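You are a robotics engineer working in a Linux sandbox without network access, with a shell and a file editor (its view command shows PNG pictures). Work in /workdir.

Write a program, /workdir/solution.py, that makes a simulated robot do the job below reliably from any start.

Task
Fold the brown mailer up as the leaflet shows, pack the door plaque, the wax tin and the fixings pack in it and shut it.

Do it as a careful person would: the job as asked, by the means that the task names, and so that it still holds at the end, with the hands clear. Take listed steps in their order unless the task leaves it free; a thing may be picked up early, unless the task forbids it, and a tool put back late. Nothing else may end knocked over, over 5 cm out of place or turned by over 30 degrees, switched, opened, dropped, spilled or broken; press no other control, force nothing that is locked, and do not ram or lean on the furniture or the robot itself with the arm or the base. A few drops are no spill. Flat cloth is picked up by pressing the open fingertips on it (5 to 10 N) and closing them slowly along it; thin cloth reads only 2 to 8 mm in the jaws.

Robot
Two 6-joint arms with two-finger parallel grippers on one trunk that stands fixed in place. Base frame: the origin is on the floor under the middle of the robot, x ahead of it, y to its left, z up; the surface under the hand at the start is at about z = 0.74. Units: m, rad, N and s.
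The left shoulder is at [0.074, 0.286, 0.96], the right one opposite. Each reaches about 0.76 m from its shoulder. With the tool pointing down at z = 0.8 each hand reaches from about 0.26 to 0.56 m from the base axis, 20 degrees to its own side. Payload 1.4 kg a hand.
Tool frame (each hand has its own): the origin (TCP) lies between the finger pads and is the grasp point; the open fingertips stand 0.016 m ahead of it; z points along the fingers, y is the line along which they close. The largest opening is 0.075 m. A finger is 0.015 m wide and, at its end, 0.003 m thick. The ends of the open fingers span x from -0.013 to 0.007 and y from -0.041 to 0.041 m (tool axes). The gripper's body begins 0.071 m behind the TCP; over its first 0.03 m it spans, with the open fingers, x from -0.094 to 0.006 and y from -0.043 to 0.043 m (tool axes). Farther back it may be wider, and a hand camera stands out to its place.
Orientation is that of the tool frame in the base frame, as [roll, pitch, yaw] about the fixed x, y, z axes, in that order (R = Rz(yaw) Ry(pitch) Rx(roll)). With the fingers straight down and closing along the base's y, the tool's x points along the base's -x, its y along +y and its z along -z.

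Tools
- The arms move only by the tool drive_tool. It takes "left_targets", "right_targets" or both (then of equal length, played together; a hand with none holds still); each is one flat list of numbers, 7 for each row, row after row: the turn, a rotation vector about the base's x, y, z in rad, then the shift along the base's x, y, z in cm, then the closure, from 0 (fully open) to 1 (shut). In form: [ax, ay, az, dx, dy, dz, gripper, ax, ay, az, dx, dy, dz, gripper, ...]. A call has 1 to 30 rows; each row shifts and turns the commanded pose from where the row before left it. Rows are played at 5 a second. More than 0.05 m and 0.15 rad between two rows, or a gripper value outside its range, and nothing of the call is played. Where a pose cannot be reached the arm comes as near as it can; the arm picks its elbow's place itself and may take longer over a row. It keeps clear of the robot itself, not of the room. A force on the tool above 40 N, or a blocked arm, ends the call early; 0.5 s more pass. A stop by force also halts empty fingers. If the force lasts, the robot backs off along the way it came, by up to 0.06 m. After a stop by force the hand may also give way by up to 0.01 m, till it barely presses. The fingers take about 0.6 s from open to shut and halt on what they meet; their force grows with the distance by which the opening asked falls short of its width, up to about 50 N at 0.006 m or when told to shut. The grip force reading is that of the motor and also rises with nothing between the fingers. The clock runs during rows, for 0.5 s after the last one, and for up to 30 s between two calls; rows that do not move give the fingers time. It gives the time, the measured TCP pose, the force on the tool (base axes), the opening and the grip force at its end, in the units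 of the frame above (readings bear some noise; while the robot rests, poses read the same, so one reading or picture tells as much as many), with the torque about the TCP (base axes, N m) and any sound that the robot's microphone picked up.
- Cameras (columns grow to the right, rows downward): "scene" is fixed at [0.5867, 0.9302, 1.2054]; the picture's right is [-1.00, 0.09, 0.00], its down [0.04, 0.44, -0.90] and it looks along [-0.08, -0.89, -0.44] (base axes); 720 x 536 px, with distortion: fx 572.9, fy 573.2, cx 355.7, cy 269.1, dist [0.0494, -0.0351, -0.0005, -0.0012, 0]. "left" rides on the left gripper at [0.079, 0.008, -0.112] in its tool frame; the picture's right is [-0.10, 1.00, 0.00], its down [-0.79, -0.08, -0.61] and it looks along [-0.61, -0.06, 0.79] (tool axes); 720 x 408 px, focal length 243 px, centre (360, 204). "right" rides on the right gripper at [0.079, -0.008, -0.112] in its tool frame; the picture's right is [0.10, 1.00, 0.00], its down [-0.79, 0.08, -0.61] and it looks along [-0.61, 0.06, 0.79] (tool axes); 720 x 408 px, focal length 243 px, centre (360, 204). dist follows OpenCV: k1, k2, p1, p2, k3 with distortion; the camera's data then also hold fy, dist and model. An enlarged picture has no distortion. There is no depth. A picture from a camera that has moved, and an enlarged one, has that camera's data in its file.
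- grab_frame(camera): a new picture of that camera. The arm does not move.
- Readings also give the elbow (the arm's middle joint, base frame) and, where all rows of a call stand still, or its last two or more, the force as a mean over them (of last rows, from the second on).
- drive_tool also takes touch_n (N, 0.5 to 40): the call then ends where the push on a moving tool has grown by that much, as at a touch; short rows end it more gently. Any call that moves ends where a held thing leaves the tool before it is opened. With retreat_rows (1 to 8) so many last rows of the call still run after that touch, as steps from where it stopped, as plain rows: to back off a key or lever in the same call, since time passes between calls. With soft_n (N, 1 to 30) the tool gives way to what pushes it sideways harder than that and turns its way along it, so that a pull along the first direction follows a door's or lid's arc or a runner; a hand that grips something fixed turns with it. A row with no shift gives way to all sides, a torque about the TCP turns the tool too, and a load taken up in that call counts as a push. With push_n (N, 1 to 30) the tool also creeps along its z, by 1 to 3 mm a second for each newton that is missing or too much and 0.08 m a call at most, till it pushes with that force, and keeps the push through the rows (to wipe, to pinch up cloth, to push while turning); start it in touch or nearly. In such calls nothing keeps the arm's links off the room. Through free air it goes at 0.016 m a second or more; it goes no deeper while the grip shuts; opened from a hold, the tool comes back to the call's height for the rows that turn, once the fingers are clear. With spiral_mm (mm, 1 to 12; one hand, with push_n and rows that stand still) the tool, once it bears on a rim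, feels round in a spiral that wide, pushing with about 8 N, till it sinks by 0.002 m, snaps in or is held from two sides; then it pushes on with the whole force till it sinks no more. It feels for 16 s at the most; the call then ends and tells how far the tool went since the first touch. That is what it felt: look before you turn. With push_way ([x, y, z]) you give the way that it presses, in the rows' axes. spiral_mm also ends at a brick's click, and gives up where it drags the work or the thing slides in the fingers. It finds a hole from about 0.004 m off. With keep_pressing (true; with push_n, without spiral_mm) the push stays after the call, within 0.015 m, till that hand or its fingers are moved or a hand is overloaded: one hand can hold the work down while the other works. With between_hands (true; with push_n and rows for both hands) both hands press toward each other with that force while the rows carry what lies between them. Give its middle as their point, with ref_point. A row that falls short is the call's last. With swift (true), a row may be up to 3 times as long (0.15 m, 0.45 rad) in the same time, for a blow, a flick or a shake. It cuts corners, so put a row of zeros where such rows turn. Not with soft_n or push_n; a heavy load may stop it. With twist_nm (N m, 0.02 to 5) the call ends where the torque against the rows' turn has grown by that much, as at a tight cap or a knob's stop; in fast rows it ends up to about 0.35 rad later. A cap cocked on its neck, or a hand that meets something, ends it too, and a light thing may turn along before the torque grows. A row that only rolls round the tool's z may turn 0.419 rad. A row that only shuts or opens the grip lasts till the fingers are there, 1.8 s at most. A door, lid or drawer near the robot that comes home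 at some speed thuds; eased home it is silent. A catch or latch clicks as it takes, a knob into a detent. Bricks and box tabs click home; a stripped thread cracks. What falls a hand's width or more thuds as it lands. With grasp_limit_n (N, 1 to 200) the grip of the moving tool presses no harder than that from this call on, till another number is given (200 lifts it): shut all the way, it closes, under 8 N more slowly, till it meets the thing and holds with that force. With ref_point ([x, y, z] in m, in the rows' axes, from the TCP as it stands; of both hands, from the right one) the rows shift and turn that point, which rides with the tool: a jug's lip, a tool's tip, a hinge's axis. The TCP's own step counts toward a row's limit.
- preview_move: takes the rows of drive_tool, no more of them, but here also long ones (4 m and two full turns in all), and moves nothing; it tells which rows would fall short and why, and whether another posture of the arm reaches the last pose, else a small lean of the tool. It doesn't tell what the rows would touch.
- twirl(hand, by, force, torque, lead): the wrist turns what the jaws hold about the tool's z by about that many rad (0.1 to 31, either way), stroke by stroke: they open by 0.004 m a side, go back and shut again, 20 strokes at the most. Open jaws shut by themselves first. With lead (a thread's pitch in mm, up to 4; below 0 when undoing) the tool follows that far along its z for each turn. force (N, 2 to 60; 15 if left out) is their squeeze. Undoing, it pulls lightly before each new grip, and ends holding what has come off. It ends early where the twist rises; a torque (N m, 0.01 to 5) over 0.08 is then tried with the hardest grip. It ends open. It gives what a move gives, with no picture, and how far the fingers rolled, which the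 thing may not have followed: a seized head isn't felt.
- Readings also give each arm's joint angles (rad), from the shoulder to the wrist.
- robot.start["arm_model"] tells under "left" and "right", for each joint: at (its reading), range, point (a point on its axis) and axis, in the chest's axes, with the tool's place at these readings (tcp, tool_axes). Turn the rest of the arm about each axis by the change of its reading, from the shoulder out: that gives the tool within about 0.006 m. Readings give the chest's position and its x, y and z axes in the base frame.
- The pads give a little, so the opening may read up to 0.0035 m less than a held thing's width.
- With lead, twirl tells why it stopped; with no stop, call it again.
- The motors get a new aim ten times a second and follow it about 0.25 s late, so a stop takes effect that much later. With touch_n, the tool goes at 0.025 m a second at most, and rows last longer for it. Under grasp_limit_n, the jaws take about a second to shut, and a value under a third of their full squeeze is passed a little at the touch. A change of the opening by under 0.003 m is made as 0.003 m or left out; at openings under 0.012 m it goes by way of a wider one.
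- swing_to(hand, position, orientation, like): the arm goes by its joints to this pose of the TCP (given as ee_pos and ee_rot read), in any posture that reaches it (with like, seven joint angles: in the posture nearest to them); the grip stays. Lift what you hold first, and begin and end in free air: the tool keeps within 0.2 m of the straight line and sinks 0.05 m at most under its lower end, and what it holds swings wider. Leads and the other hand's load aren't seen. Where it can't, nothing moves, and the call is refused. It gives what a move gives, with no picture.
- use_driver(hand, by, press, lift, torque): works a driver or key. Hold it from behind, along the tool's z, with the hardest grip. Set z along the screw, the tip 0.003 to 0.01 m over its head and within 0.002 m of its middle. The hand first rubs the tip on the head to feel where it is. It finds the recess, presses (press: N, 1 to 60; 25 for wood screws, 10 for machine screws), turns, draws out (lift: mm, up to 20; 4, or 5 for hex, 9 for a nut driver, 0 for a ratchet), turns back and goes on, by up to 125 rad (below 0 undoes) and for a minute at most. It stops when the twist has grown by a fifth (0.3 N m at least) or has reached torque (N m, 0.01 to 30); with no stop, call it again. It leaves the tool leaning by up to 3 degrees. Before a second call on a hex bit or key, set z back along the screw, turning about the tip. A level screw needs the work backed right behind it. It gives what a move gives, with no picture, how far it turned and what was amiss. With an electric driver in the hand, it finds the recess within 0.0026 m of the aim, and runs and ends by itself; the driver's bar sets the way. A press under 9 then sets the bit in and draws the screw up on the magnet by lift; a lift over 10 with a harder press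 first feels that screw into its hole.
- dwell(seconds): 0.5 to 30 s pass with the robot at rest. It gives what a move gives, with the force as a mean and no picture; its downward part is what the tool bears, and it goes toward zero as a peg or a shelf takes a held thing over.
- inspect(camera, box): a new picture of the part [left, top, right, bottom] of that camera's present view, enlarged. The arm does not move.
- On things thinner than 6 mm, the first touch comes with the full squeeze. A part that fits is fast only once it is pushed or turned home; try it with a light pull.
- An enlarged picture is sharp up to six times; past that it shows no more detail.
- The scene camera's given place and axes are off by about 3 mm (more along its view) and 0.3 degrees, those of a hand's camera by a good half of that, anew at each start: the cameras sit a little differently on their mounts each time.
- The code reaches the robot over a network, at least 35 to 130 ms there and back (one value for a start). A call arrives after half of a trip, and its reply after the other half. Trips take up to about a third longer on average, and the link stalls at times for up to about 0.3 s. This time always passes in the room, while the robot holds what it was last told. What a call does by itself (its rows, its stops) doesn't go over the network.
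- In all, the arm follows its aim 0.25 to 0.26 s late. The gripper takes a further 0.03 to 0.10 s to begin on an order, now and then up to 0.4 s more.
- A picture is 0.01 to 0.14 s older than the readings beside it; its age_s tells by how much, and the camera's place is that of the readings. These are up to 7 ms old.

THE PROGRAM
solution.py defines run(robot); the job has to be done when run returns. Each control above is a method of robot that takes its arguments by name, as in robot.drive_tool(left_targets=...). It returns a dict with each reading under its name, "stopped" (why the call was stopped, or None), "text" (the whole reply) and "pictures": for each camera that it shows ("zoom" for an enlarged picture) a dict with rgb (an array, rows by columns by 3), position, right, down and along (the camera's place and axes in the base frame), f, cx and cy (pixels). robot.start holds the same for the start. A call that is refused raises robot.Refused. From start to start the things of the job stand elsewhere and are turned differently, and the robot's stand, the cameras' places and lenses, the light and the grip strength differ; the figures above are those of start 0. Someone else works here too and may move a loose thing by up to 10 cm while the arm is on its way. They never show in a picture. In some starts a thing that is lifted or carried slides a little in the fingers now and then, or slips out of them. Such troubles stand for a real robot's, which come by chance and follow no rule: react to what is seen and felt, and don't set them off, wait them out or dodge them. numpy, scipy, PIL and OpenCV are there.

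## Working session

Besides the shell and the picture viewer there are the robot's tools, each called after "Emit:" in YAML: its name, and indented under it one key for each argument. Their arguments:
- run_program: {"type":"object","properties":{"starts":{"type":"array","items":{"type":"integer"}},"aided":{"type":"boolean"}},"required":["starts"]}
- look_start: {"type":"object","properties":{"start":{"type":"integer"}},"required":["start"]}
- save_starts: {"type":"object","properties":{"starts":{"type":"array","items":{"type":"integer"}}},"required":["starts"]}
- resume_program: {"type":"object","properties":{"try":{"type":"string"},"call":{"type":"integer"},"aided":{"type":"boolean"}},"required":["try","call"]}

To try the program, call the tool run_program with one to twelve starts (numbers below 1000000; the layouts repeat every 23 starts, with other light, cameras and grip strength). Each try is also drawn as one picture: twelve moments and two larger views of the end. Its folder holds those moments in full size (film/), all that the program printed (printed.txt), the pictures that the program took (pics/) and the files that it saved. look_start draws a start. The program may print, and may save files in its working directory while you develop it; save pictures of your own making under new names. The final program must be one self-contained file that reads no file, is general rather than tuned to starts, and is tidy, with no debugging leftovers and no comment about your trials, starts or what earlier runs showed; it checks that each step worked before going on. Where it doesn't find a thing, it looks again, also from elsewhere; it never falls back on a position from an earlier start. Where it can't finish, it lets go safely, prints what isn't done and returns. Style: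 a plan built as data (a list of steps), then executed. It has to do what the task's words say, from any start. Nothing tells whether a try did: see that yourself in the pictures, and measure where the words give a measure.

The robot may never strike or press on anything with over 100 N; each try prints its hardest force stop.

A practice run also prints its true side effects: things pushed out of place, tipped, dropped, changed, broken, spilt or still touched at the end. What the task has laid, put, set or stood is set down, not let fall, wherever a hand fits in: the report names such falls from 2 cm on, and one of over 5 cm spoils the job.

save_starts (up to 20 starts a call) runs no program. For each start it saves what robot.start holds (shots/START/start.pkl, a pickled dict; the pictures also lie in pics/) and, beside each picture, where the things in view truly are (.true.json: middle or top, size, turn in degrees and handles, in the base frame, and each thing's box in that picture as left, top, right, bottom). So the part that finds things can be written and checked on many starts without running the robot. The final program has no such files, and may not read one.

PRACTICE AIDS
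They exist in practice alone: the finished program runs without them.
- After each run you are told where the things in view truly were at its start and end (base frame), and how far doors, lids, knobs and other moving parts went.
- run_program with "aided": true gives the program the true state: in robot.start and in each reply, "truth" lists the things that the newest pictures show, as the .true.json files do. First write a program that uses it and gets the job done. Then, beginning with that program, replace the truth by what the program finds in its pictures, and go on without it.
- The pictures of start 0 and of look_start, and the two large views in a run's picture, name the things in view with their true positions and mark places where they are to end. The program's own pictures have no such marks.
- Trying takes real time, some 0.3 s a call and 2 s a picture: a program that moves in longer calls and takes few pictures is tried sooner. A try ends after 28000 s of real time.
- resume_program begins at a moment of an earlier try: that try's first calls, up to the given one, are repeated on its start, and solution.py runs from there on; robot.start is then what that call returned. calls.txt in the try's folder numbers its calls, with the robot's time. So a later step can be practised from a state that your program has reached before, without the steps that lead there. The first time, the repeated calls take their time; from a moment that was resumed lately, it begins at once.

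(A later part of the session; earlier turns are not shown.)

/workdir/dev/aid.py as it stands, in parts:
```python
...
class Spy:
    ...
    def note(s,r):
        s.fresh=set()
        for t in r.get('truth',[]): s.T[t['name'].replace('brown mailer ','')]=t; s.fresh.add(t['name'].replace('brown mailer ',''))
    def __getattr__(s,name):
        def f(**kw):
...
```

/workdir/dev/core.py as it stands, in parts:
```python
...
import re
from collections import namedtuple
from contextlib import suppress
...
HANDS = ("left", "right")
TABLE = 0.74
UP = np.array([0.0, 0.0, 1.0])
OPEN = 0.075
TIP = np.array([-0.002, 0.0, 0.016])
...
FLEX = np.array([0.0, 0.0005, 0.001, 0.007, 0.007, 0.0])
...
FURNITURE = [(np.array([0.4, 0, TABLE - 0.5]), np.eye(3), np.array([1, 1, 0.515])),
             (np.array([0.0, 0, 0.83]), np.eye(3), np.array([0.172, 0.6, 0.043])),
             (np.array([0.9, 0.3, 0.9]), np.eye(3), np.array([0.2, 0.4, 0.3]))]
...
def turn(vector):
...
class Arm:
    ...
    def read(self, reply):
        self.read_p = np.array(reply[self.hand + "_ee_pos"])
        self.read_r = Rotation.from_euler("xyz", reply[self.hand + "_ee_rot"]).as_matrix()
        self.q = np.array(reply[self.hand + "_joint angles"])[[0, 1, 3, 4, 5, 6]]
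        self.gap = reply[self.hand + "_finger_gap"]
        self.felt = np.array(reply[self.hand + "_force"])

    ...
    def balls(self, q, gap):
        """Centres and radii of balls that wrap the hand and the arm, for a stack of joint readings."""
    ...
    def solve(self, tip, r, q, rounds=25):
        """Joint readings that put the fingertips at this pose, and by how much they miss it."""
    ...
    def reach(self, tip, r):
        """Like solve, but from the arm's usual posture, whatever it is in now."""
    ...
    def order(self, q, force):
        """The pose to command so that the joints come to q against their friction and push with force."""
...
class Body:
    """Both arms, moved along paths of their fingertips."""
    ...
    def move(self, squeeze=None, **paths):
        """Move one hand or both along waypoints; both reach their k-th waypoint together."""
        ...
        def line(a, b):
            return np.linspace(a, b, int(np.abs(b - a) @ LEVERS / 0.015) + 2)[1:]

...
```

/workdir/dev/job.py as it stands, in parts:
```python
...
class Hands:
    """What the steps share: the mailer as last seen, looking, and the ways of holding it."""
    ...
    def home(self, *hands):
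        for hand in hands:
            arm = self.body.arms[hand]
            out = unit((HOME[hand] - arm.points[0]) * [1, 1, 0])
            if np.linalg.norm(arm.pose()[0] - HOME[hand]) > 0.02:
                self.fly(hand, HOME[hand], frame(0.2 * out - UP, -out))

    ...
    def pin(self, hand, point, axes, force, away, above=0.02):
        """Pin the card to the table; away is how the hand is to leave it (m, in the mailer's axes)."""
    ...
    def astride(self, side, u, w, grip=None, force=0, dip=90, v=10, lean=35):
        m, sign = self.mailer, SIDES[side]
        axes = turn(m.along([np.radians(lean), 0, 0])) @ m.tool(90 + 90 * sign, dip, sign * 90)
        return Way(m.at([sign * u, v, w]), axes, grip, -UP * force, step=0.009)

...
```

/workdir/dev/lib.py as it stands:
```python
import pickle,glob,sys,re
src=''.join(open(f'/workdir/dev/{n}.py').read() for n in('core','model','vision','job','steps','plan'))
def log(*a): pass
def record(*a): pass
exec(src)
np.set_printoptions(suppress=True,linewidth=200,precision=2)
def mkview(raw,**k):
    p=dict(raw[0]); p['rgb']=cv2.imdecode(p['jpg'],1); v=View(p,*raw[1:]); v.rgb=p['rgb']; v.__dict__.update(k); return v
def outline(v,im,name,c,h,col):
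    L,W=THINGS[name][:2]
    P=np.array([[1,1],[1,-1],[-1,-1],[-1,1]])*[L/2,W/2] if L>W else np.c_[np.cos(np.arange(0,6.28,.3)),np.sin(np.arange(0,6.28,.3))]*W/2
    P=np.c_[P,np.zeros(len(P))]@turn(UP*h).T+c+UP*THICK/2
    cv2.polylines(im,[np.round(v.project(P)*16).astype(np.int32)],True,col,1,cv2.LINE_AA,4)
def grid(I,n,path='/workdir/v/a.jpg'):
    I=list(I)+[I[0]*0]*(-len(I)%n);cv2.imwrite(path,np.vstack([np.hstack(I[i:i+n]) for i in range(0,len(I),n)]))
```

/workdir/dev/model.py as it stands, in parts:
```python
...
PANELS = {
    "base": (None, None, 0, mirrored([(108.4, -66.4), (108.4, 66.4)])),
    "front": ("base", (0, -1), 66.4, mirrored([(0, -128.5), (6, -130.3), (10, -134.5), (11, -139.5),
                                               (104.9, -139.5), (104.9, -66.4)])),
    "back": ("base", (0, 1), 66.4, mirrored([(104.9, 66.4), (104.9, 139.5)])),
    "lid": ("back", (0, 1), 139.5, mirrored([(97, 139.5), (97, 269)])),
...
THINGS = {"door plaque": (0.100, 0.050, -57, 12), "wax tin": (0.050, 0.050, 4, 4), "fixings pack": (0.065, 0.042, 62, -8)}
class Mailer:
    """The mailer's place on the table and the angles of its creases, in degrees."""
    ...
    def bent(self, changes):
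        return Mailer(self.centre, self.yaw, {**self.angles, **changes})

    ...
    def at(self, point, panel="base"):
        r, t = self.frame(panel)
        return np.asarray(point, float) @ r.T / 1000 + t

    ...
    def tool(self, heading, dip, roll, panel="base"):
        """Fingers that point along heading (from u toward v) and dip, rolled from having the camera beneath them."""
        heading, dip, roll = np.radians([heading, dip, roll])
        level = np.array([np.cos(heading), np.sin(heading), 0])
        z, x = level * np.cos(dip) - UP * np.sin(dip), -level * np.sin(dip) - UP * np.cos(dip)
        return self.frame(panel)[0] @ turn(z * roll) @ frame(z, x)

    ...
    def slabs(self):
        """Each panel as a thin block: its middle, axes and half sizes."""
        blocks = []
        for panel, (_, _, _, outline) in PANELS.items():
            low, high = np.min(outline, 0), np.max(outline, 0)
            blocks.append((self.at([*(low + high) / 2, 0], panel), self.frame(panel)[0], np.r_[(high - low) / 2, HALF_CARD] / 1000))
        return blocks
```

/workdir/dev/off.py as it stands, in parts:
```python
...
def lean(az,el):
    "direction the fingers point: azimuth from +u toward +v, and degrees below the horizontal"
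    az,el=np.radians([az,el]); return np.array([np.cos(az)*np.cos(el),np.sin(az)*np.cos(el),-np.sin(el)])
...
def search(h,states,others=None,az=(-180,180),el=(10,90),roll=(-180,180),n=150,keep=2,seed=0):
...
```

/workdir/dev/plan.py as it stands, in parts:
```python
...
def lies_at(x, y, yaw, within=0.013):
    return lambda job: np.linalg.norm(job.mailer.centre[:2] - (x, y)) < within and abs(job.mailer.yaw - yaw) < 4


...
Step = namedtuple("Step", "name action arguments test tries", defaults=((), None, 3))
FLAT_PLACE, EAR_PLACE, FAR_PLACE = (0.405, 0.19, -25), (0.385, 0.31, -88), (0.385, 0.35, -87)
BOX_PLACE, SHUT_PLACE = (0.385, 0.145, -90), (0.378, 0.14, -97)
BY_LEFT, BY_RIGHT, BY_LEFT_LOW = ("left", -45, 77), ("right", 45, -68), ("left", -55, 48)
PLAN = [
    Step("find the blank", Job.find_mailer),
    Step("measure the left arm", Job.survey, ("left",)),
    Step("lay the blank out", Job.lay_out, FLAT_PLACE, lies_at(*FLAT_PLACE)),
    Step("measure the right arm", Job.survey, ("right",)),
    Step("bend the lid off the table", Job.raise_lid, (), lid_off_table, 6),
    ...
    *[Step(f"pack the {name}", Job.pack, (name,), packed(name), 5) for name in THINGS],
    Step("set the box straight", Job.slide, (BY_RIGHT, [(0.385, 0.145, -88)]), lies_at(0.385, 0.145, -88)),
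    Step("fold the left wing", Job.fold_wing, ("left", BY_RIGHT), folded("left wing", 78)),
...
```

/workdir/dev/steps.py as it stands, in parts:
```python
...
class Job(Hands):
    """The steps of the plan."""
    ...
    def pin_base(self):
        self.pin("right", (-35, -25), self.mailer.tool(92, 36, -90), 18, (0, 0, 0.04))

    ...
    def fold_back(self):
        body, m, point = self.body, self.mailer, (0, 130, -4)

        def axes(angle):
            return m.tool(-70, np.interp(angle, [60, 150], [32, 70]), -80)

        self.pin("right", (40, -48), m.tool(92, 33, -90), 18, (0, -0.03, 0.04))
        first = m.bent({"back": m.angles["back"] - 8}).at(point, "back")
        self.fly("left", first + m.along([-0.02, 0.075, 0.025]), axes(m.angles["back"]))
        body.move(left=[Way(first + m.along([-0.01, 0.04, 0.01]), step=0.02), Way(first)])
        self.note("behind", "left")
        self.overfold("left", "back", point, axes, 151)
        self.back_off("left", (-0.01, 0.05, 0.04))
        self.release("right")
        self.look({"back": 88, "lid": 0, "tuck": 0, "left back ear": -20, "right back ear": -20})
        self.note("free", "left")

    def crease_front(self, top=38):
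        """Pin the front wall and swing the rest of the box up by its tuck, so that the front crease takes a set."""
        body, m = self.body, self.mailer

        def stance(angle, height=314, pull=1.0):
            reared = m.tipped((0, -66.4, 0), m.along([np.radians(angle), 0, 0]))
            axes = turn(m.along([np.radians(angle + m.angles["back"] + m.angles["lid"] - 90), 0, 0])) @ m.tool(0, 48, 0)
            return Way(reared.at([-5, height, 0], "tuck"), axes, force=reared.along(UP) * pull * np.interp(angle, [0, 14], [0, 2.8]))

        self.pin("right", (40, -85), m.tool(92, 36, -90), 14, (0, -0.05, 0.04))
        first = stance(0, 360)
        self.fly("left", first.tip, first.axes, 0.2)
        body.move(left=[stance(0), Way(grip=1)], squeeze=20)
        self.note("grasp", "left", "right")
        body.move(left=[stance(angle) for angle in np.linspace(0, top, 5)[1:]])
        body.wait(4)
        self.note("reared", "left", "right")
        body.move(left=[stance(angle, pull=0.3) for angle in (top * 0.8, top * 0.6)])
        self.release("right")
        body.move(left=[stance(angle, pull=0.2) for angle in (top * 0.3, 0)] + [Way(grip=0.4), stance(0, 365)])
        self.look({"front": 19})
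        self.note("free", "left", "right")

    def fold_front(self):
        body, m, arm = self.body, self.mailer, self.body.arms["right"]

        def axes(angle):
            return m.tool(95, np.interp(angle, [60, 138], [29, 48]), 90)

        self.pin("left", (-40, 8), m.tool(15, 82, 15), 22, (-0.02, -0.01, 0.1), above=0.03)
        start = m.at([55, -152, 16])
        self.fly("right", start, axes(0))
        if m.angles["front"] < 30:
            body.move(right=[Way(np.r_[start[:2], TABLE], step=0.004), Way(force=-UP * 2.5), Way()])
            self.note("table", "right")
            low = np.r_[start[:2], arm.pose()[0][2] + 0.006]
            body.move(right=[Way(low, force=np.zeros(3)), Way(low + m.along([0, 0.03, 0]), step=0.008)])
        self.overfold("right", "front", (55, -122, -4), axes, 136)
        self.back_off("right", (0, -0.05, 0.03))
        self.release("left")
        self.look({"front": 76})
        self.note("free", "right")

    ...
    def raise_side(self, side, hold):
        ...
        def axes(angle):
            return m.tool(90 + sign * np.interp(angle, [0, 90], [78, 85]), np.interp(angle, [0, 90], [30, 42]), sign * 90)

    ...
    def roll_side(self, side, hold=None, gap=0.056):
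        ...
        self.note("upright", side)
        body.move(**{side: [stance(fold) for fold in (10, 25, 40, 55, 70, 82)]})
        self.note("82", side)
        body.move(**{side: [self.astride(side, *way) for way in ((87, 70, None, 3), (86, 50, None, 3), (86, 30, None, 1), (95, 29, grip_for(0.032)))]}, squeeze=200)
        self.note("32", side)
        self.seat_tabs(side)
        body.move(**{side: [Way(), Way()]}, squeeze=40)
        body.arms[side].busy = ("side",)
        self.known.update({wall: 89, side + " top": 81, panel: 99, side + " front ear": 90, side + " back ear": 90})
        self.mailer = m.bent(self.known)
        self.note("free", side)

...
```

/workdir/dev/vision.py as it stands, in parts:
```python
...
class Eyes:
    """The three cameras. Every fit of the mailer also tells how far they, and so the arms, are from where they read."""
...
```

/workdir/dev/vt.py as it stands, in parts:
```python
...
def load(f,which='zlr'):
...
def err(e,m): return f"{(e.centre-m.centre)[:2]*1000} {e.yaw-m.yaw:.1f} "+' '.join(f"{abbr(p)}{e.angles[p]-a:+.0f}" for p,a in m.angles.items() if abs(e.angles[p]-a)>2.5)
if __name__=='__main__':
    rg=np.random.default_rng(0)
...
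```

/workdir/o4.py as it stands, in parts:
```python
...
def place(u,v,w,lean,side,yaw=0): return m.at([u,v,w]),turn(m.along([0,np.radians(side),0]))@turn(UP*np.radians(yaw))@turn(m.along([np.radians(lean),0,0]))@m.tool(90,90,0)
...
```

```bash
cd /workdir && head -c 900 runs/085_start0/log.txt; echo; cat > dev/t5.py <<'P'
exec(open('/workdir/dev/lib.py').read())
class R: start=pickle.load(open('/workdir/shots/0/start.pkl','rb'))
b=Body(R); D=pickle.load(open('/workdir/runs/085_start0/probe.pkl','rb')); ev=[]; import collections; C=collections.Counter()
for hand,q,p,r,txt in D:
    m=re.search(r'row (\d+): ([^;]*); short by ([\d.]+) m and ([\d.]+)',txt)
    if not m: C['none']+=1; continue
    C[m.group(2)[:40],int(m.group(1))>6]+=1
    if 'body' not in m.group(2) or int(m.group(1))<=6: continue
    a=b.arms[hand]; dx=(int(m.group(1))-6)*.015-float(m.group(3)); a.error[:]=0
    FLEX[:]=0
    for t in np.linspace(0,1,8): q,miss=a.solve(p+r@TIP-[dx*t,0,0],r,q)
    if miss>.002: continue
    c,rad=a.balls(q[None],OPEN); ev.append((hand,q,c[0],rad))
print(C,len(ev)); pickle.dump(ev,open('/tmp/ev.pkl','wb'))
mid,ax,half=FURNITURE[1]; G=collections.defaultdict(list); nh=len(ev[0][3])-15
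for hand,q,c,rad in ev:
    o=np.abs(c[:-2]-mid)-half; d=np.linalg.norm(np.maximum(o,0),axis=1)+np.minimum(o.max(1),0)-rad[:-2]; k=d.argmin()
    g='arm%d'%(k-nh) if k>=nh else 'cam' if k>=nh-5 else 'motor' if k>=nh-8 else 'palm' if k>=nh-20 else 'finger'
    G[g].append(d[k]*1000)
for g,v in sorted(G.items()): print(g,len(v),np.percentile(v,[0,10,50,90,100]).round())
P
python3 dev/t5.py
```

```text
left hand would fall short: row 27, 28, 29, 30 (row 27: the arm would meet the robot's body; short by 0.015 m and 0.0 rad; no clear posture reaches the last pose from here; it does with the tool turned by [0.192, 0.489, 0.07] rad about the base axes)
right hand would fall short: row 5, 6, 7, 8, 9, 10, 11, 12, 13, 14, 15, 16, 17, 18, 19, 20, 21, 22, 23, 24, 25, 26, 27, 28, 29, 30 (row 5: the arm would meet the other arm; short by 0.022 m and 0.105 rad; no clear posture reaches the last pose from here)
left hand would fall short: row 23, 24, 25, 26, 27, 28, 29, 30 (row 23: the arm would meet the robot's body; short by 0.017 m and 0.0 rad; no clear posture reaches the last pose from here)

Counter({("the arm would meet the robot's body", True): 631, ('the arm would meet the other arm', False): 103, ('joint 6 at its end (1 is at the shoulder', True): 48, ('the arm would meet the other arm', True): 45, 'none': 35, ('joint 4 at its end (1 is at the shoulder', True): 27, ('joint 3 at its end (1 is at the shoulder', True): 8, ("the arm can't take that pose from this p", True): 3}) 630
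arm0 35 [-71. -54. -26.  -6.   1.]
arm2 2 [-6. -6. -5. -4. -4.]
cam 148 [-50. -19. -11.  -2.  76.]
finger 415 [-48. -11.  -3.  42. 124.]
motor 15 [-61. -49. -11.  -5.  -2.]
palm 15 [-41. -19.  -7.   7.  29.]
```

```bash
cd /workdir && cat > /tmp/p.py <<'P'
import pickle,numpy as np,cv2
ev=pickle.load(open('/tmp/ev.pkl','rb'))
im=np.full((560,1400,3),255,'u1'); nh=len(ev[0][3])-15
# density of free space covered by the hand at the boundary: side view and top view
for hand,q,c,rad in ev:
    for k in range(nh+10):
        x,y,z=c[k]; col=(200,200,200) if k>=nh else (230,180,120)
        cv2.circle(im,(int((x+.05)*1500),int((1.08-z)*1500)),int(rad[k]*1500),col,-1) if k<nh and x<.3 else 0
        if .77<z<.89 and k<nh: cv2.circle(im,(int(1000+y*750),int((x+.05)*1500)),int(rad[k]*750)+1,col,-1)
im[:,560:600]=0
for hand,q,c,rad in ev:
    k=np.argmin(c[:nh,0]-rad[:nh]); x,y,z=c[k]; x-=rad[k]; col=(0,0,255) if k>=nh-5 else (0,130,0) if k>=nh-20 else (0,0,0)
    cv2.circle(im,(int((x+.05)*1500),int((1.08-z)*1500)),2,col,-1); cv2.circle(im,(int(1000+y*750),int((x+.05)*1500)),2,col,-1)
cv2.rectangle(im,(0,int((1.08-.873)*1500)),(int(.222*1500),int((1.08-.787)*1500)),(255,0,0),1); cv2.line(im,(600,333),(1400,333),(255,0,0),1)
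cv2.imwrite('v/a.jpg',im)
P
python3 /tmp/p.py
```

```text
(no output)
```

View /workdir/v/a.jpg

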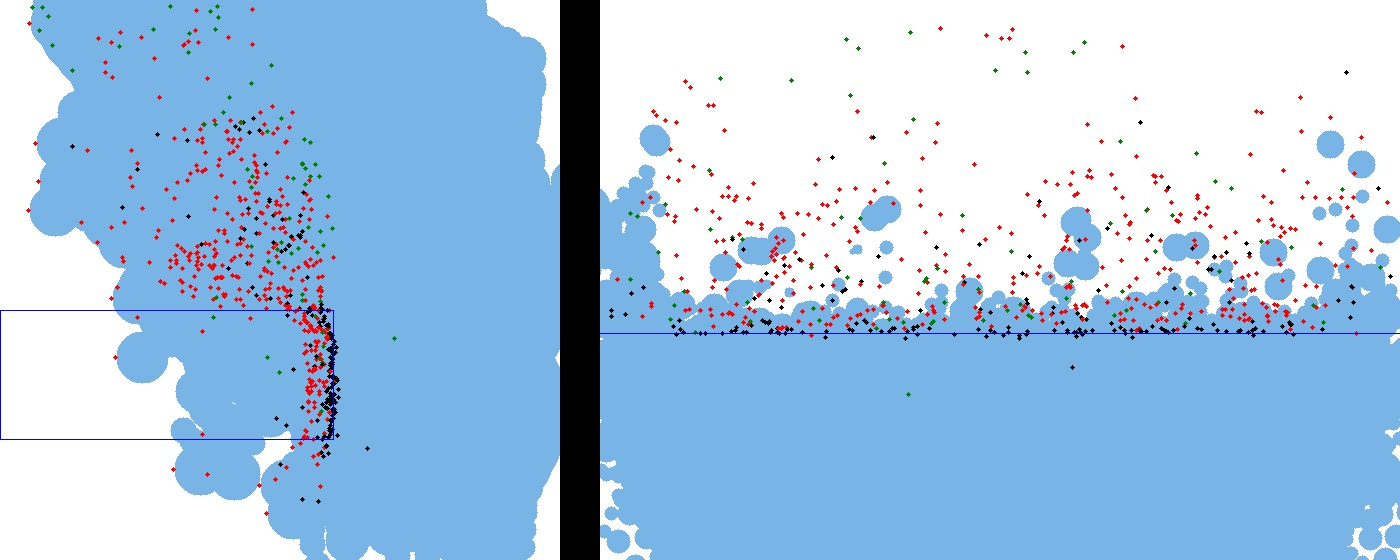

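```bash
cd /workdir && cat > dev/dry.py <<'P'
exec(open('/workdir/dev/lib.py').read())
import collections,time,io,contextlib
class R:
    start=pickle.load(open('/workdir/shots/0/start.pkl','rb'))
    class Refused(Exception): pass
CALS=[np.array(eval(l[-1][4:]))/1000 for f in sorted(glob.glob('/workdir/runs/08[3-9]_*/log.txt')+glob.glob('/workdir/runs/09*/log.txt')) for l in [[x for x in open(f) if x.startswith('cal')]] if len(l)>1]
ZONE=(np.array([.4,-.3,TABLE]),np.eye(3),np.array([.25,.3,.033]))
def boxd(c,r,blk):
    o=np.abs((c[:,:-2]-blk[0])@blk[1])-blk[2]; return (np.linalg.norm(np.maximum(o,0),axis=2)+np.minimum(o.max(2),0)-r[:-2]).min(1)
def nominal(a,q,gap):
    e,a.error=a.error,np.zeros(18); x=a.balls(q,gap); a.error=e; return x
S=collections.defaultdict(lambda:collections.defaultdict(list)); CUR=[None,None]
def put(k,v): CUR[1][k]=min(CUR[1].get(k,9e9),float(v)*1000)
def play(b,tracks,**o):
    fl=sys._getframe(1).f_code.co_name=='fly'
    for i in range(max(map(len,tracks.values()))):
        for h,t in tracks.items():
            a=b.arms[h]; q,g,f=t[min(i,len(t)-1)]; a.order(q,f); a.q=q; a.grip=g; a.gap=max(OPEN*(1-g),getattr(a,'stop',0.0026 if a.busy and a.busy[0]=='front' else 0.0086 if a.busy==('side',) else 0))
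        N={h:nominal(a,getattr(a,'sent',a.q)[None],a.gap) for h,a in b.arms.items()}
        put('arms'+'F'*fl,(cdist(N['left'][0][0],N['right'][0][0])-N['left'][1][:,None]-N['right'][1]).min())
        for h in tracks:
            a=b.arms[h]; put('stand'+h[0].upper()+'F'*fl,boxd(*N[h],FURNITURE[1])[0]); put('lim'+h[0].upper(),np.minimum(a.sent-a.low,a.high-a.sent).min()/5)
            if 'pack' not in CUR[0]: put('zone'+h[0].upper()+'F'*fl,boxd(*a.balls(a.q[None],a.gap),ZONE)[0])
Body.play=play; Body.sync=Body.settle=Body.wait=lambda *a,**k:None
_tr=Body.trace
def trace(b,*a):
    b.worst=0; x=_tr(b,*a); put('miss',.02-b.worst); return x
Body.trace=trace
def look(j,changes=None,extra=None):
    for n in changes or {}: j.known.pop(n,None)
    c=dict(changes or {}); c.update({k:v+j.rng.normal()*1.5 for k,v in c.items()})
    if 'back ear' in CUR[0]: c['back']=79 if 'left' in CUR[0] else 72
    if 'front ear' in CUR[0]: c['front']=74 if 'left' in CUR[0] else 70
    m=j.mailer.bent(j.known).bent(c); j.mailer=Mailer(m.centre[:2]+j.rng.normal(size=2)*.0012,m.yaw+j.rng.normal()*.3,m.angles)
    if extra: j.eyes.sightings.append(([SimpleNamespace(name=extra)],))
Hands.look=look; Hands.note=Hands.passed=Hands.found=lambda *a:None
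def seat(j,side):
    j.body.move(**{side:[j.astride(side,105,28,1)]+[j.astride(side,105,w,force=f) for w,f in((19,0),(14,3),(13,8),(13,13),(22,0))]})
Job.seat_tabs=seat
def newjob(k,lay):
    j=Job(R); j.rng=np.random.default_rng(k); e=CALS[k%len(CALS)].copy()
    if k>=len(CALS):
        for o in(3,21): e[o:o+3]=j.rng.normal(size=3)*.05
    j.eyes.error=e
    for h in HANDS: j.body.arms[h].error=e[Eyes.PARTS[h]]
    T={t['name']:t for f in glob.glob(f'/workdir/shots/{lay}/pics/*.true.json') for J in [json.load(open(f))] for t in (J if isinstance(J,list) else J.get('things',J.get('truth')))}
    j.T=T; j.mailer=Mailer(T['brown mailer']['centre'],T['brown mailer']['yaw']); return j
import json
def runsteps(j,steps,tag):
    for st in steps:
        CUR[:]=st.name,{}
        try: st.action(j,*st.arguments)
        except Trouble as t: print(tag,st.name,'TROUBLE',t); CUR[1]={}; return False
        finally:
            for k,v in CUR[1].items(): S[st.name][k].append(v)
    return True
def report(th=12):
    for n,d in S.items():
        o=[f"{k}:{min(v):.0f}/{np.median(v):.0f}" for k,v in d.items() if min(v)<th]
        if o: print(n[:26].ljust(26),*o)
if __name__=='__main__':
    names=[s.name for s in PLAN]; a,z=sys.argv[2:4]; a=next(i for i,n in enumerate(names) if a in n); z=next(i for i,n in enumerate(names) if z in n)
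    for k in range(int(sys.argv[1])):
        j=newjob(k,k%23); CUR[:]='',{}; j.home(*HANDS)
        if a>2: j.mailer=Mailer(np.add(FLAT_PLACE[:2],j.rng.uniform(-.008,.008,2)),FLAT_PLACE[2]+j.rng.uniform(-3,3))
        runsteps(j,[s for s in PLAN[a:z+1] if s.action!=Job.pack],f'k{k}')
    report()
P
sed -i 's/^from collections/from collections/' dev/core.py; time python3 dev/dry.py 16 'measure the right' clear
```

```text
k1 fold the left front ear in TROUBLE the left hand finds no free way
k8 fold the left front ear in TROUBLE the left hand finds no free way
measure the right arm      zoneRF:8/15
bend the lid off the table miss:-30/6 standR:-5/3 zoneR:-4/4 limL:1/1
raise the back wall        zoneR:-4/4
fold the back wall up      zoneRF:-2/-1 miss:-17/18 zoneR:-21/-20 limL:1/1
crease the front wall      zoneRF:8/9 zoneR:-11/-10
fold the front wall up     arms:-2/28 zoneRF:-18/-16 zoneR:-35/-34
turn the mailer            standL:9/22
fold the left back ear in  limL:6/16
fold the left front ear in standLF:-47/-38 limL:8/23 standL:-32/-24
fold the right back ear in zoneR:-13/-12 zoneRF:-4/-3
fold the right front ear i standRF:-11/5 zoneRF:-2/4 standR:4/18 zoneR:-6/-1
raise the right side wall  zoneRF:-3/-2 zoneR:-20/-19
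raise the left side wall   limL:5/6
roll the left inner wall d standL:1/8
roll the right inner wall  standR:-3/16 zoneR:-9/-5 zoneRF:-9/-5
set the box straight       standR:0/14 standL:9/15
fold the left wing         limL:6/13
fold the tuck              limR:1/1
shut the lid               limL:6/8
real	4m53.255s
user	4m53.267s
sys	0m0.072s
```

```bash
cd /workdir && cat > /tmp/p.py <<'P'
exec(open('/workdir/dev/lib.py').read()); import json
for lay in range(23):
    T={t['name']:t for f in glob.glob(f'/workdir/shots/{lay}/pics/*.true.json') for J in [json.load(open(f))] for t in (J if isinstance(J,list) else J.get('things',J.get('truth')))}
    def cs(n): t=T[n]; return np.array([[1,1,0],[1,-1,0],[-1,-1,0],[-1,1,0]])*np.array(t['size'])/2@turn(UP*np.radians(t['yaw'])).T+t['centre']
    b=cs('order board'); th=np.vstack([cs(n) for n in THINGS if n in T]); k=b[:,1].argmax(); i=th[:,1].argmax()
    if lay==0: print(T['order board']['size'])
    print(lay,'board',(b[k,:2]*1000).round(),'things',(th[i,:2]*1000).round(),'minx',[round(T[n]['centre'][0]*1000) for n in THINGS if n in T and T[n]['centre'][0]<.29],end=' | ' if lay%2==0 else '\n')
ev=pickle.load(open('/tmp/ev.pkl','rb')); Y=[]
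for hand,q,c,r in ev:
    k=(c[:,0]+r<.16)&(c[:,2]>.79)&(c[:,2]<.87)
    if k.any(): Y.append((np.abs(c[k,1])-r[k]).min())
print(np.sort(Y).round(3))
P
python3 /tmp/p.py
```

```text
[0.13, 0.24, 0.017]
0 board [ 410. -120.] things [ 385. -149.] minx [] | Traceback (most recent call last):
  File "/tmp/p.py", line 5, in <module>
    b=cs('order board'); th=np.vstack([cs(n) for n in THINGS if n in T]); k=b[:,1].argmax(); i=th[:,1].argmax()
  File "/tmp/p.py", line 4, in cs
    def cs(n): t=T[n]; return np.array([[1,1,0],[1,-1,0],[-1,-1,0],[-1,1,0]])*np.array(t['size'])/2@turn(UP*np.radians(t['yaw'])).T+t['centre']
                 ~^^^
KeyError: 'order board'
```

```bash
cd /workdir && python3 - <<'P'
s=open('/tmp/p.py').read()
s=s.replace("    def cs(n)","""    if 'order board' not in T:
        if 'wax tin' not in T: print(lay,'?',list(T)[:0]); continue
        T['order board']={**T['wax tin'],'size':[.13,.24,.017]}
    def cs(n)""")
open('/tmp/p.py','w').write(s)
P
python3 /tmp/p.py
```

```text
[0.13, 0.24, 0.017]
0 board [ 410. -120.] things [ 385. -149.] minx [] | 1 board [471. -33.] things [461. -70.] minx [287]
2 board [266. -11.] things [274. -30.] minx [288] | 3 board [ 385. -101.] things [ 371. -114.] minx []
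4 board [ 289. -164.] things [ 402. -180.] minx [] | 5 board [ 594. -149.] things [ 579. -165.] minx []
6 board [ 196. -224.] things [ 367. -254.] minx [230] | 7 board [ 193. -135.] things [ 205. -153.] minx [227]
8 board [ 274. -169.] things [ 496. -183.] minx [] | 9 board [ 347. -172.] things [ 369. -203.] minx []
10 board [553. -67.] things [538. -83.] minx [] | 11 board [579. -89.] things [ 403. -118.] minx []
12 board [364.   8.] things [393. -16.] minx [] | 13 board [ 317. -112.] things [ 539. -134.] minx []
14 board [ 299. -141.] things [ 310. -159.] minx [] | 15 board [ 319. -134.] things [ 294. -164.] minx [287, 266]
16 board [317.  13.] things [342. -15.] minx [] | 17 board [375.  23.] things [384.   5.] minx []
18 board [244. -51.] things [253. -69.] minx [271] | 19 board [411.   3.] things [400. -34.] minx [225]
20 board [ 356. -121.] things [ 346. -138.] minx [] | 21 board [604. -80.] things [ 593. -117.] minx []
22 board [391. -11.] things [367. -40.] minx [] | [0.42 0.44 0.44 0.45 0.45 0.46 0.46 0.46 0.46 0.46 0.46 0.46 0.48 0.48 0.48 0.5  0.5 ]
```

```bash
cd /workdir && sed -i 's/np.array(\[0.172, 0.6, 0.043\])/np.array([0.172, 0.425, 0.043])/' dev/core.py && python3 - <<'P'
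p='/workdir/dev/dry.py'; s=open(p).read()
s=s.replace("ZONE=(np.array([.4,-.3,TABLE]),np.eye(3),np.array([.25,.3,.033]))","ZONE=[(np.array([.41,-.3,TABLE]),np.eye(3),np.array([.19,.3+y,h])) for y,h in((.025,.017),(.007,.033))]")
s=s.replace("boxd(*a.balls(a.q[None],a.gap),ZONE)[0])","min(boxd(*a.balls(a.q[None],a.gap),Z)[0] for Z in ZONE))")
s=s.replace("put('miss',.02-b.worst)","put('miss'+a[0][0].upper()+str(next(f.lineno for f in traceback.extract_stack()[::-1] if f.name not in('trace','move','<listcomp>','<dictcomp>'))-OFF),.015-b.worst)")
s=s.replace("import collections,","import traceback,collections,").replace("S=collections","OFF=sum(len(open(f'/workdir/dev/{n}.py').readlines()) for n in('core','model','vision','job'))\nS=collections")
s=s.replace("    for k in range(int(sys.argv[1])):","    for x in sys.argv[4:]: exec(x)\n    for k in range(int(sys.argv[1])):")
open(p,'w').write(s)
P
for P in "(.405,.19,-25)" "(.405,.26,-25)" "(.39,.26,-35)" "(.43,.25,-15)"; do echo $P; python3 dev/dry.py 6 'bend' 'fold the front' "FLAT_PLACE=$P"; done
```

```text
(.405,.19,-25)
bend the lid off the table zoneRF:12/14 standR:-3/1 zoneR:-6/-2 limL:1/1 missL132:-35/-1
raise the back wall        zoneR:-6/-2
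fold the back wall up      zoneRF:-1/-1 zoneR:-20/-20 limL:1/1 missL162:-19/12 missL-74:9/12
crease the front wall      zoneRF:8/9 zoneR:-11/-10
fold the front wall up     zoneRF:-18/-16 zoneR:-36/-34
(.405,.26,-25)
bend the lid off the table standR:-0/3 limL:1/1 missL122:7/14 missL124:-10/4 missL126:-41/-10 missL128:-5/8 missL132:-38/-36
raise the back wall        limL:6/13
fold the back wall up      zoneRF:12/17 zoneR:-1/3 limL:1/1 missL162:-3/-0 missL-74:-59/-0
crease the front wall      zoneRF:9/10 zoneR:-10/-9 limL:10/16
fold the front wall up     zoneRF:-19/-18 zoneR:-37/-36
(.39,.26,-35)
k3 bend the lid off the table TROUBLE the left hand finds no free way
bend the lid off the table standRF:-3/-1 standR:-24/-22 limL:1/1 missL122:-2/2 missL124:-11/-5 missL126:-36/-35 missL128:-35/-9 missL132:-40/-34
raise the back wall        limL:1/1 missL147:7/12 missL148:-6/11 missL153:-52/-50 standR:-5/-2
fold the back wall up      standRF:9/12 standR:9/11 zoneR:6/14 limL:1/1 missL162:-59/-12 missL167:3/6 missL-74:-60/-49
crease the front wall      standR:-10/-2 zoneR:-4/3 limL:12/15
fold the front wall up     standRF:-7/1 zoneRF:-21/-20 standR:1/8 zoneR:-38/-38
(.43,.25,-15)
bend the lid off the table limL:1/1 missL122:6/15 missL124:12/15 missL126:3/15 missL132:-37/-28
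fold the back wall up      limR:10/23 zoneRF:4/6 zoneR:-13/-10 limL:1/1 missL162:-25/-0 missL-74:8/11
crease the front wall      limR:6/10 zoneRF:11/12 zoneR:-8/-7 missR-74:11/15
fold the front wall up     limR:5/33 zoneRF:-15/-12 zoneR:-32/-30 missR162:2/15 missR167:-13/15 missR-74:-114/15
```

```bash
cd /workdir && cat > /tmp/p.py <<'P'
__name__='x'; exec(open('/workdir/dev/dry.py').read())
J=[newjob(k,0) for k in range(8)]
def ev(point,att,force,bends,place,Js=J):
    out=[]
    for j in Js:
        a=j.body.arms['right']; m=Mailer(place[:2],place[2]); q,miss=a.reach(m.at([*point,1.5]),m.tool(*att))
        if miss>.001: return None
        a.aim=q; a.lean[:]=0; a.order(q,np.r_[-UP*force,0,0,0]); c,r=a.balls(q[None],0)
        mc=min(boxd(c,r,s)[0] for b in bends for n,s in zip(PANELS,m.bent(b).slabs()) if 'back' in n or 'wing' in n or n in('lid','tuck'))
        out.append([mc,min(boxd(c,r,Z)[0] for Z in ZONE),boxd(*nominal(a,a.sent[None],0),FURNITURE[1])[0],np.minimum(a.sent-a.low,a.high-a.sent).min()/5])
    return (np.min(out,0)*1000).round()
B=[{'back':148,'lid':l,'right back ear':-30} for l in (0,)]
for pl in ((.405,.19,-25),(.415,.2,-23)):
    print(ev((40,-48),(92,33,-90),18,B,pl),ev((40,-48),(92,33,-90),18,[{'back':148,'lid':-11}],pl))
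    res=[]
    for pt in ((40,-48),(80,-52),(0,-55)):
        for h in (70,92,110,125,140,155):
            for d in (33,38,43,48):
                for r in (-90,-60,-120,90,60,120,180):
                    e=ev(pt,(h,d,r),18,B,pl,J[:1])
                    if e is not None and e[1]>3 and e[2]>10 and e[3]>10: res.append((e[0],pt,(h,d,r)))
    for _,pt,att in sorted(res)[::-1][:8]: print(pt,att,ev(pt,att,18,B,pl))
P
python3 /tmp/p.py
```

```text
[  9. -22.  37.  57.] [ 31. -22.  37.  57.]
(0, -55) (110, 43, -90) None
(0, -55) (92, 43, -90) [-3. 10.  8. 62.]
(0, -55) (70, 43, 90) [-3.  7. 14. 79.]
(80, -52) (92, 43, -90) [-4. 11. 64. 36.]
(40, -48) (140, 33, 120) None
(0, -55) (92, 43, 90) [ -4.  11.  20. 149.]
(40, -48) (92, 43, -90) [-7. 11. 38. 49.]
(40, -48) (92, 43, 90) [ -8.   4.  57. 161.]
[  9. -21.  51.  51.] [ 31. -21.  51.  51.]
(0, -55) (92, 43, -90) [-3. 11. 21. 54.]
(0, -55) (70, 43, 90) [-4. 10. 22. 87.]
(80, -52) (92, 43, -90) [-5. 12. 78. 29.]
(0, -55) (92, 43, 90) [ -5.  12.  34. 156.]
(40, -48) (92, 43, -90) [-7. 11. 51. 42.]
(40, -48) (92, 43, 90) [ -9.  13.  72. 167.]
(0, -55) (140, 38, 120) [-8. 16. 29. 65.]
(80, -52) (110, 38, 90) [ -9.   7.  81. 143.]
```

```bash
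cd /workdir && python3 - <<'P'
p='/workdir/dev/steps.py'; s=open(p).read()
s=s.replace('self.pin("right", (-35, -25), self.mailer.tool(92, 36, -90)','self.pin("right", (-30, -25), self.mailer.tool(94, 44, -90)')
s=s.replace('self.pin("right", (40, -48), m.tool(92, 33, -90)','self.pin("right", (25, -53), m.tool(92, 42, -90)')
s=s.replace('m.tool(-70, np.interp(angle, [60, 150], [32, 70]), -80)','m.tool(-64, np.interp(angle, [60, 150], [32, 70]), -80)')
s=s.replace('self.pin("right", (40, -85), m.tool(92, 36, -90)','self.pin("right", (40, -85), m.tool(92, 46, -90)')
s=s.replace('m.tool(95, np.interp(angle, [60, 138], [29, 48]), 90)','m.tool(95, 46, 90)')
s=s.replace('np.interp(angle, [0, 90], [78, 85]), np.interp(angle, [0, 90], [30, 42])','np.interp(angle, [0, 90], [76, 83]), 42')
open(p,'w').write(s)
p='/workdir/dev/plan.py'; s=open(p).read()
s=s.replace("(0.405, 0.19, -25), (0.385, 0.31, -88), (0.385, 0.35, -87)","(0.415, 0.195, -23), (0.39, 0.335, -88), (0.39, 0.35, -87)")
s=s.replace("(0.385, 0.145, -90), (0.378, 0.14, -97)","(0.392, 0.175, -90), (0.378, 0.14, -97)")
s=s.replace("[(0.385, 0.145, -88)]), lies_at(0.385, 0.145, -88)","[(0.39, 0.145, -88)]), lies_at(0.39, 0.145, -88)")
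open(p,'w').write(s)
P
python3 dev/dry.py 10 'bend' 'clear'
```

```text
bend the lid off the table limL:1/1 missL132:-37/-5
fold the back wall up      zoneR:9/10 limL:5/6
crease the front wall      limR:8/29 zoneR:10/12
fold the front wall up     zoneRF:-7/-4 zoneR:-17/-16
fold the left back ear in  limL:1/1 missL270:2/12
fold the left front ear in limL:4/5 missL274:10/14
fold the right back ear in zoneR:-13/-12 zoneRF:-4/-3
fold the right front ear i standRF:-5/15 zoneRF:9/16 standR:11/26 zoneR:10/12
make room on the right     limL:7/20
raise the right side wall  zoneR:4/5
raise the left side wall   limL:9/29
roll the left inner wall d standL:7/13
roll the right inner wall  zoneR:-7/-4 zoneRF:-7/-4
set the box straight       standR:11/20
fold the left wing         limL:6/6
fold the tuck              limR:1/1 missR551:9/15
shut the lid               limL:6/11
```

```bash
cd /workdir && python3 - <<'P'
p='/workdir/dev/steps.py'; s=open(p).read()
s=s.replace('self.pin("left", (-40, 8), m.tool(15, 82, 15)','self.pin("left", (-65, 8), m.tool(15, 82, 15)')
s=s.replace('m.at([55, -152, 16])','m.at([27, -150, 16])').replace('(55, -122, -4), axes, 136','(27, -122, -4), axes, 136')
open(p,'w').write(s)
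p='/workdir/dev/plan.py'; s=open(p).read()
s=s.replace("(0.39, 0.335, -88)","(0.39, 0.315, -88)")
open(p,'w').write(s)
P
cat > /tmp/p.py <<'P'
__name__='x'; exec(open('/workdir/dev/dry.py').read())
J=[newjob(k,0) for k in range(6)]
def ev(wall,att,angles,Js,y=.315):
    out=[]; ear=f'right {wall} ear'
    for j in Js:
        a=j.body.arms['right']; m=Mailer((.39,y),-88).bent({'back':76,'front':72,'left back ear':82,'left front ear':82,'right back ear':86 if wall=='front' else -15})
        for ang in angles:
            b=m.bent({wall:np.interp(ang,[30,100],[m.angles[wall],84]),ear:ang}); tip=b.at((151,(1 if wall=='back' else -1)*np.interp(ang,[30,120],[92,82]),-4),ear)
            q,miss=a.reach(tip,m.tool(*att))
            if miss>.001: return None
            c,r=a.balls(q[None],0); k=np.linalg.norm(c[0]-tip,axis=1)>.02; S_=dict(zip(PANELS,b.slabs()))
            out.append([min(boxd(c[:,k],r[k],s)[0] for n,s in S_.items() if n!=ear),boxd(c[:,k],r[k],S_[ear])[0],min(boxd(c,r,Z)[0] for Z in ZONE),boxd(*nominal(a,q[None],0),FURNITURE[1])[0],np.minimum(q-a.low,a.high-q).min()/5])
    return (np.min(out,0)*1000).round()
A=(-35,-15,10)
print(ev('back',(188,21,-62),A,J),ev('back',(177,29,-57),(64,),J),ev('back',(166,37,-52),(128,143),J))
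res=[]
for h in (170,180,190,200):
    for d in (26,31,36,42):
        for r in (-90,-75,-60,-45,-25):
            e=ev('back',(h,d,r),A,J[:1])
            if e is not None and e[2]>3 and e[4]>10: res.append((min(e[0],e[1]+8,e[4]/2),(h,d,r)))
for _,att in sorted(res)[::-1][:8]: print(att,ev('back',att,A,J))
P
python3 /tmp/p.py
```

```text
[ 10.  -8. -16.  91.  51.] [ 32.  -1.  18. 123. 110.] [ 21.   5.  56. 107. 159.]
(200, 26, -45) [ 1. -8. 12. 44. 20.]
(190, 26, -60) [ 5. -9.  6. 90. 31.]
(180, 36, -75) None
(180, 31, -75) [  9.  -7.   7. 103.  12.]
(170, 31, -60) [  2.  -9.  11. 109. 101.]
(190, 36, -60) [-0. -9. 40. 89.  9.]
(190, 31, -60) [ 2. -9. 24. 90. 18.]
(180, 42, -75) None
```

```bash
cd /workdir && cat > /tmp/p.py <<'P'
exec(open('/workdir/dev/lib.py').read())
ev=pickle.load(open('/tmp/ev.pkl','rb')); mid,ax,half=FURNITURE[1]; nh=len(ev[0][3])-15; rows=[]
for hand,q,c,r in ev:
    o=np.abs(c[:-2]-mid)-half; d=(np.linalg.norm(np.maximum(o,0),axis=1)+np.minimum(o.max(1),0)-r[:-2]).min()
    if d<.004: continue
    own=[.074,.286*(1 if hand=='left' else -1)]; k=c[:nh+3,2]-r[:nh+3]<1.0
    dd=np.linalg.norm(np.c_[c[:nh+3,0]-.074,np.abs(c[:nh+3,1])-.286],axis=1)-r[:nh+3]; i=np.where(k,dd,9).argmin()
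    up=(cdist(c[:nh+3],np.linspace(c[-5],c[-1],15))-r[:nh+3,None]).min()
    rows.append((d,dd[i],c[i,2],up,q[2]))
R=np.array(rows); print(len(R)); print('dist to base axis',np.percentile(R[:,1],[0,10,50,75,90,100])); print('upper arm',np.percentile(R[:,3],[0,10,50,90,100])); print((R[R[:,1]>.075]*[1000,1000,1000,1000,100]).round()[:25].T)
print(np.round(np.array(pickle.load(open('shots/0/start.pkl','rb'))['arm_model']['left']['range']),2).tolist())
P
python3 /tmp/p.py
```

```text
100
dist to base axis [0.02 0.04 0.05 0.07 0.15 0.25]
upper arm [0.02 0.04 0.05 0.11 0.22]
[[  33.  107.    4.    5.   50.   24.   36.  124.   25.   27.  109.  101.  124.  106.   33.    5.    5.   36.    5.   10.   27.   40.   33.  109.   36.]
 [ 178.  121.  106.  148.  120.  157.   77.  200.  152.  106.  212.   88.  190.  255.  113.   83.  138.  204.  172.   77.   76.  179.   98.  135.  100.]
 [ 988. 1003. 1023.  989. 1010.  951.  959. 1000.  954.  945. 1002. 1008. 1001. 1006. 1006.  940.  955.  969.  810.  991.  978. 1003.  991. 1009.  953.]
 [ 209.   37.  109.  118.   42.  112.   40.  178.  179.   40.  116.   32.  216.  119.   31.   85.  115.  177.  153.   66.   40.  216.   43.   42.   87.]
 [ 206.  237.  277.  272.  236.  214.  265.  181.  237.  249.  179.  229.  146.  167.  234.  267.  247.  210.  253.  236.  264.  172.  256.  246.  244.]]
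[[-2.58, 3.02], [-1.54, 2.06], [0.0, 0.0], [0.03, 3.05], [-1.54, 1.54], [0.03, 3.11], [-2.06, 2.06]]
```

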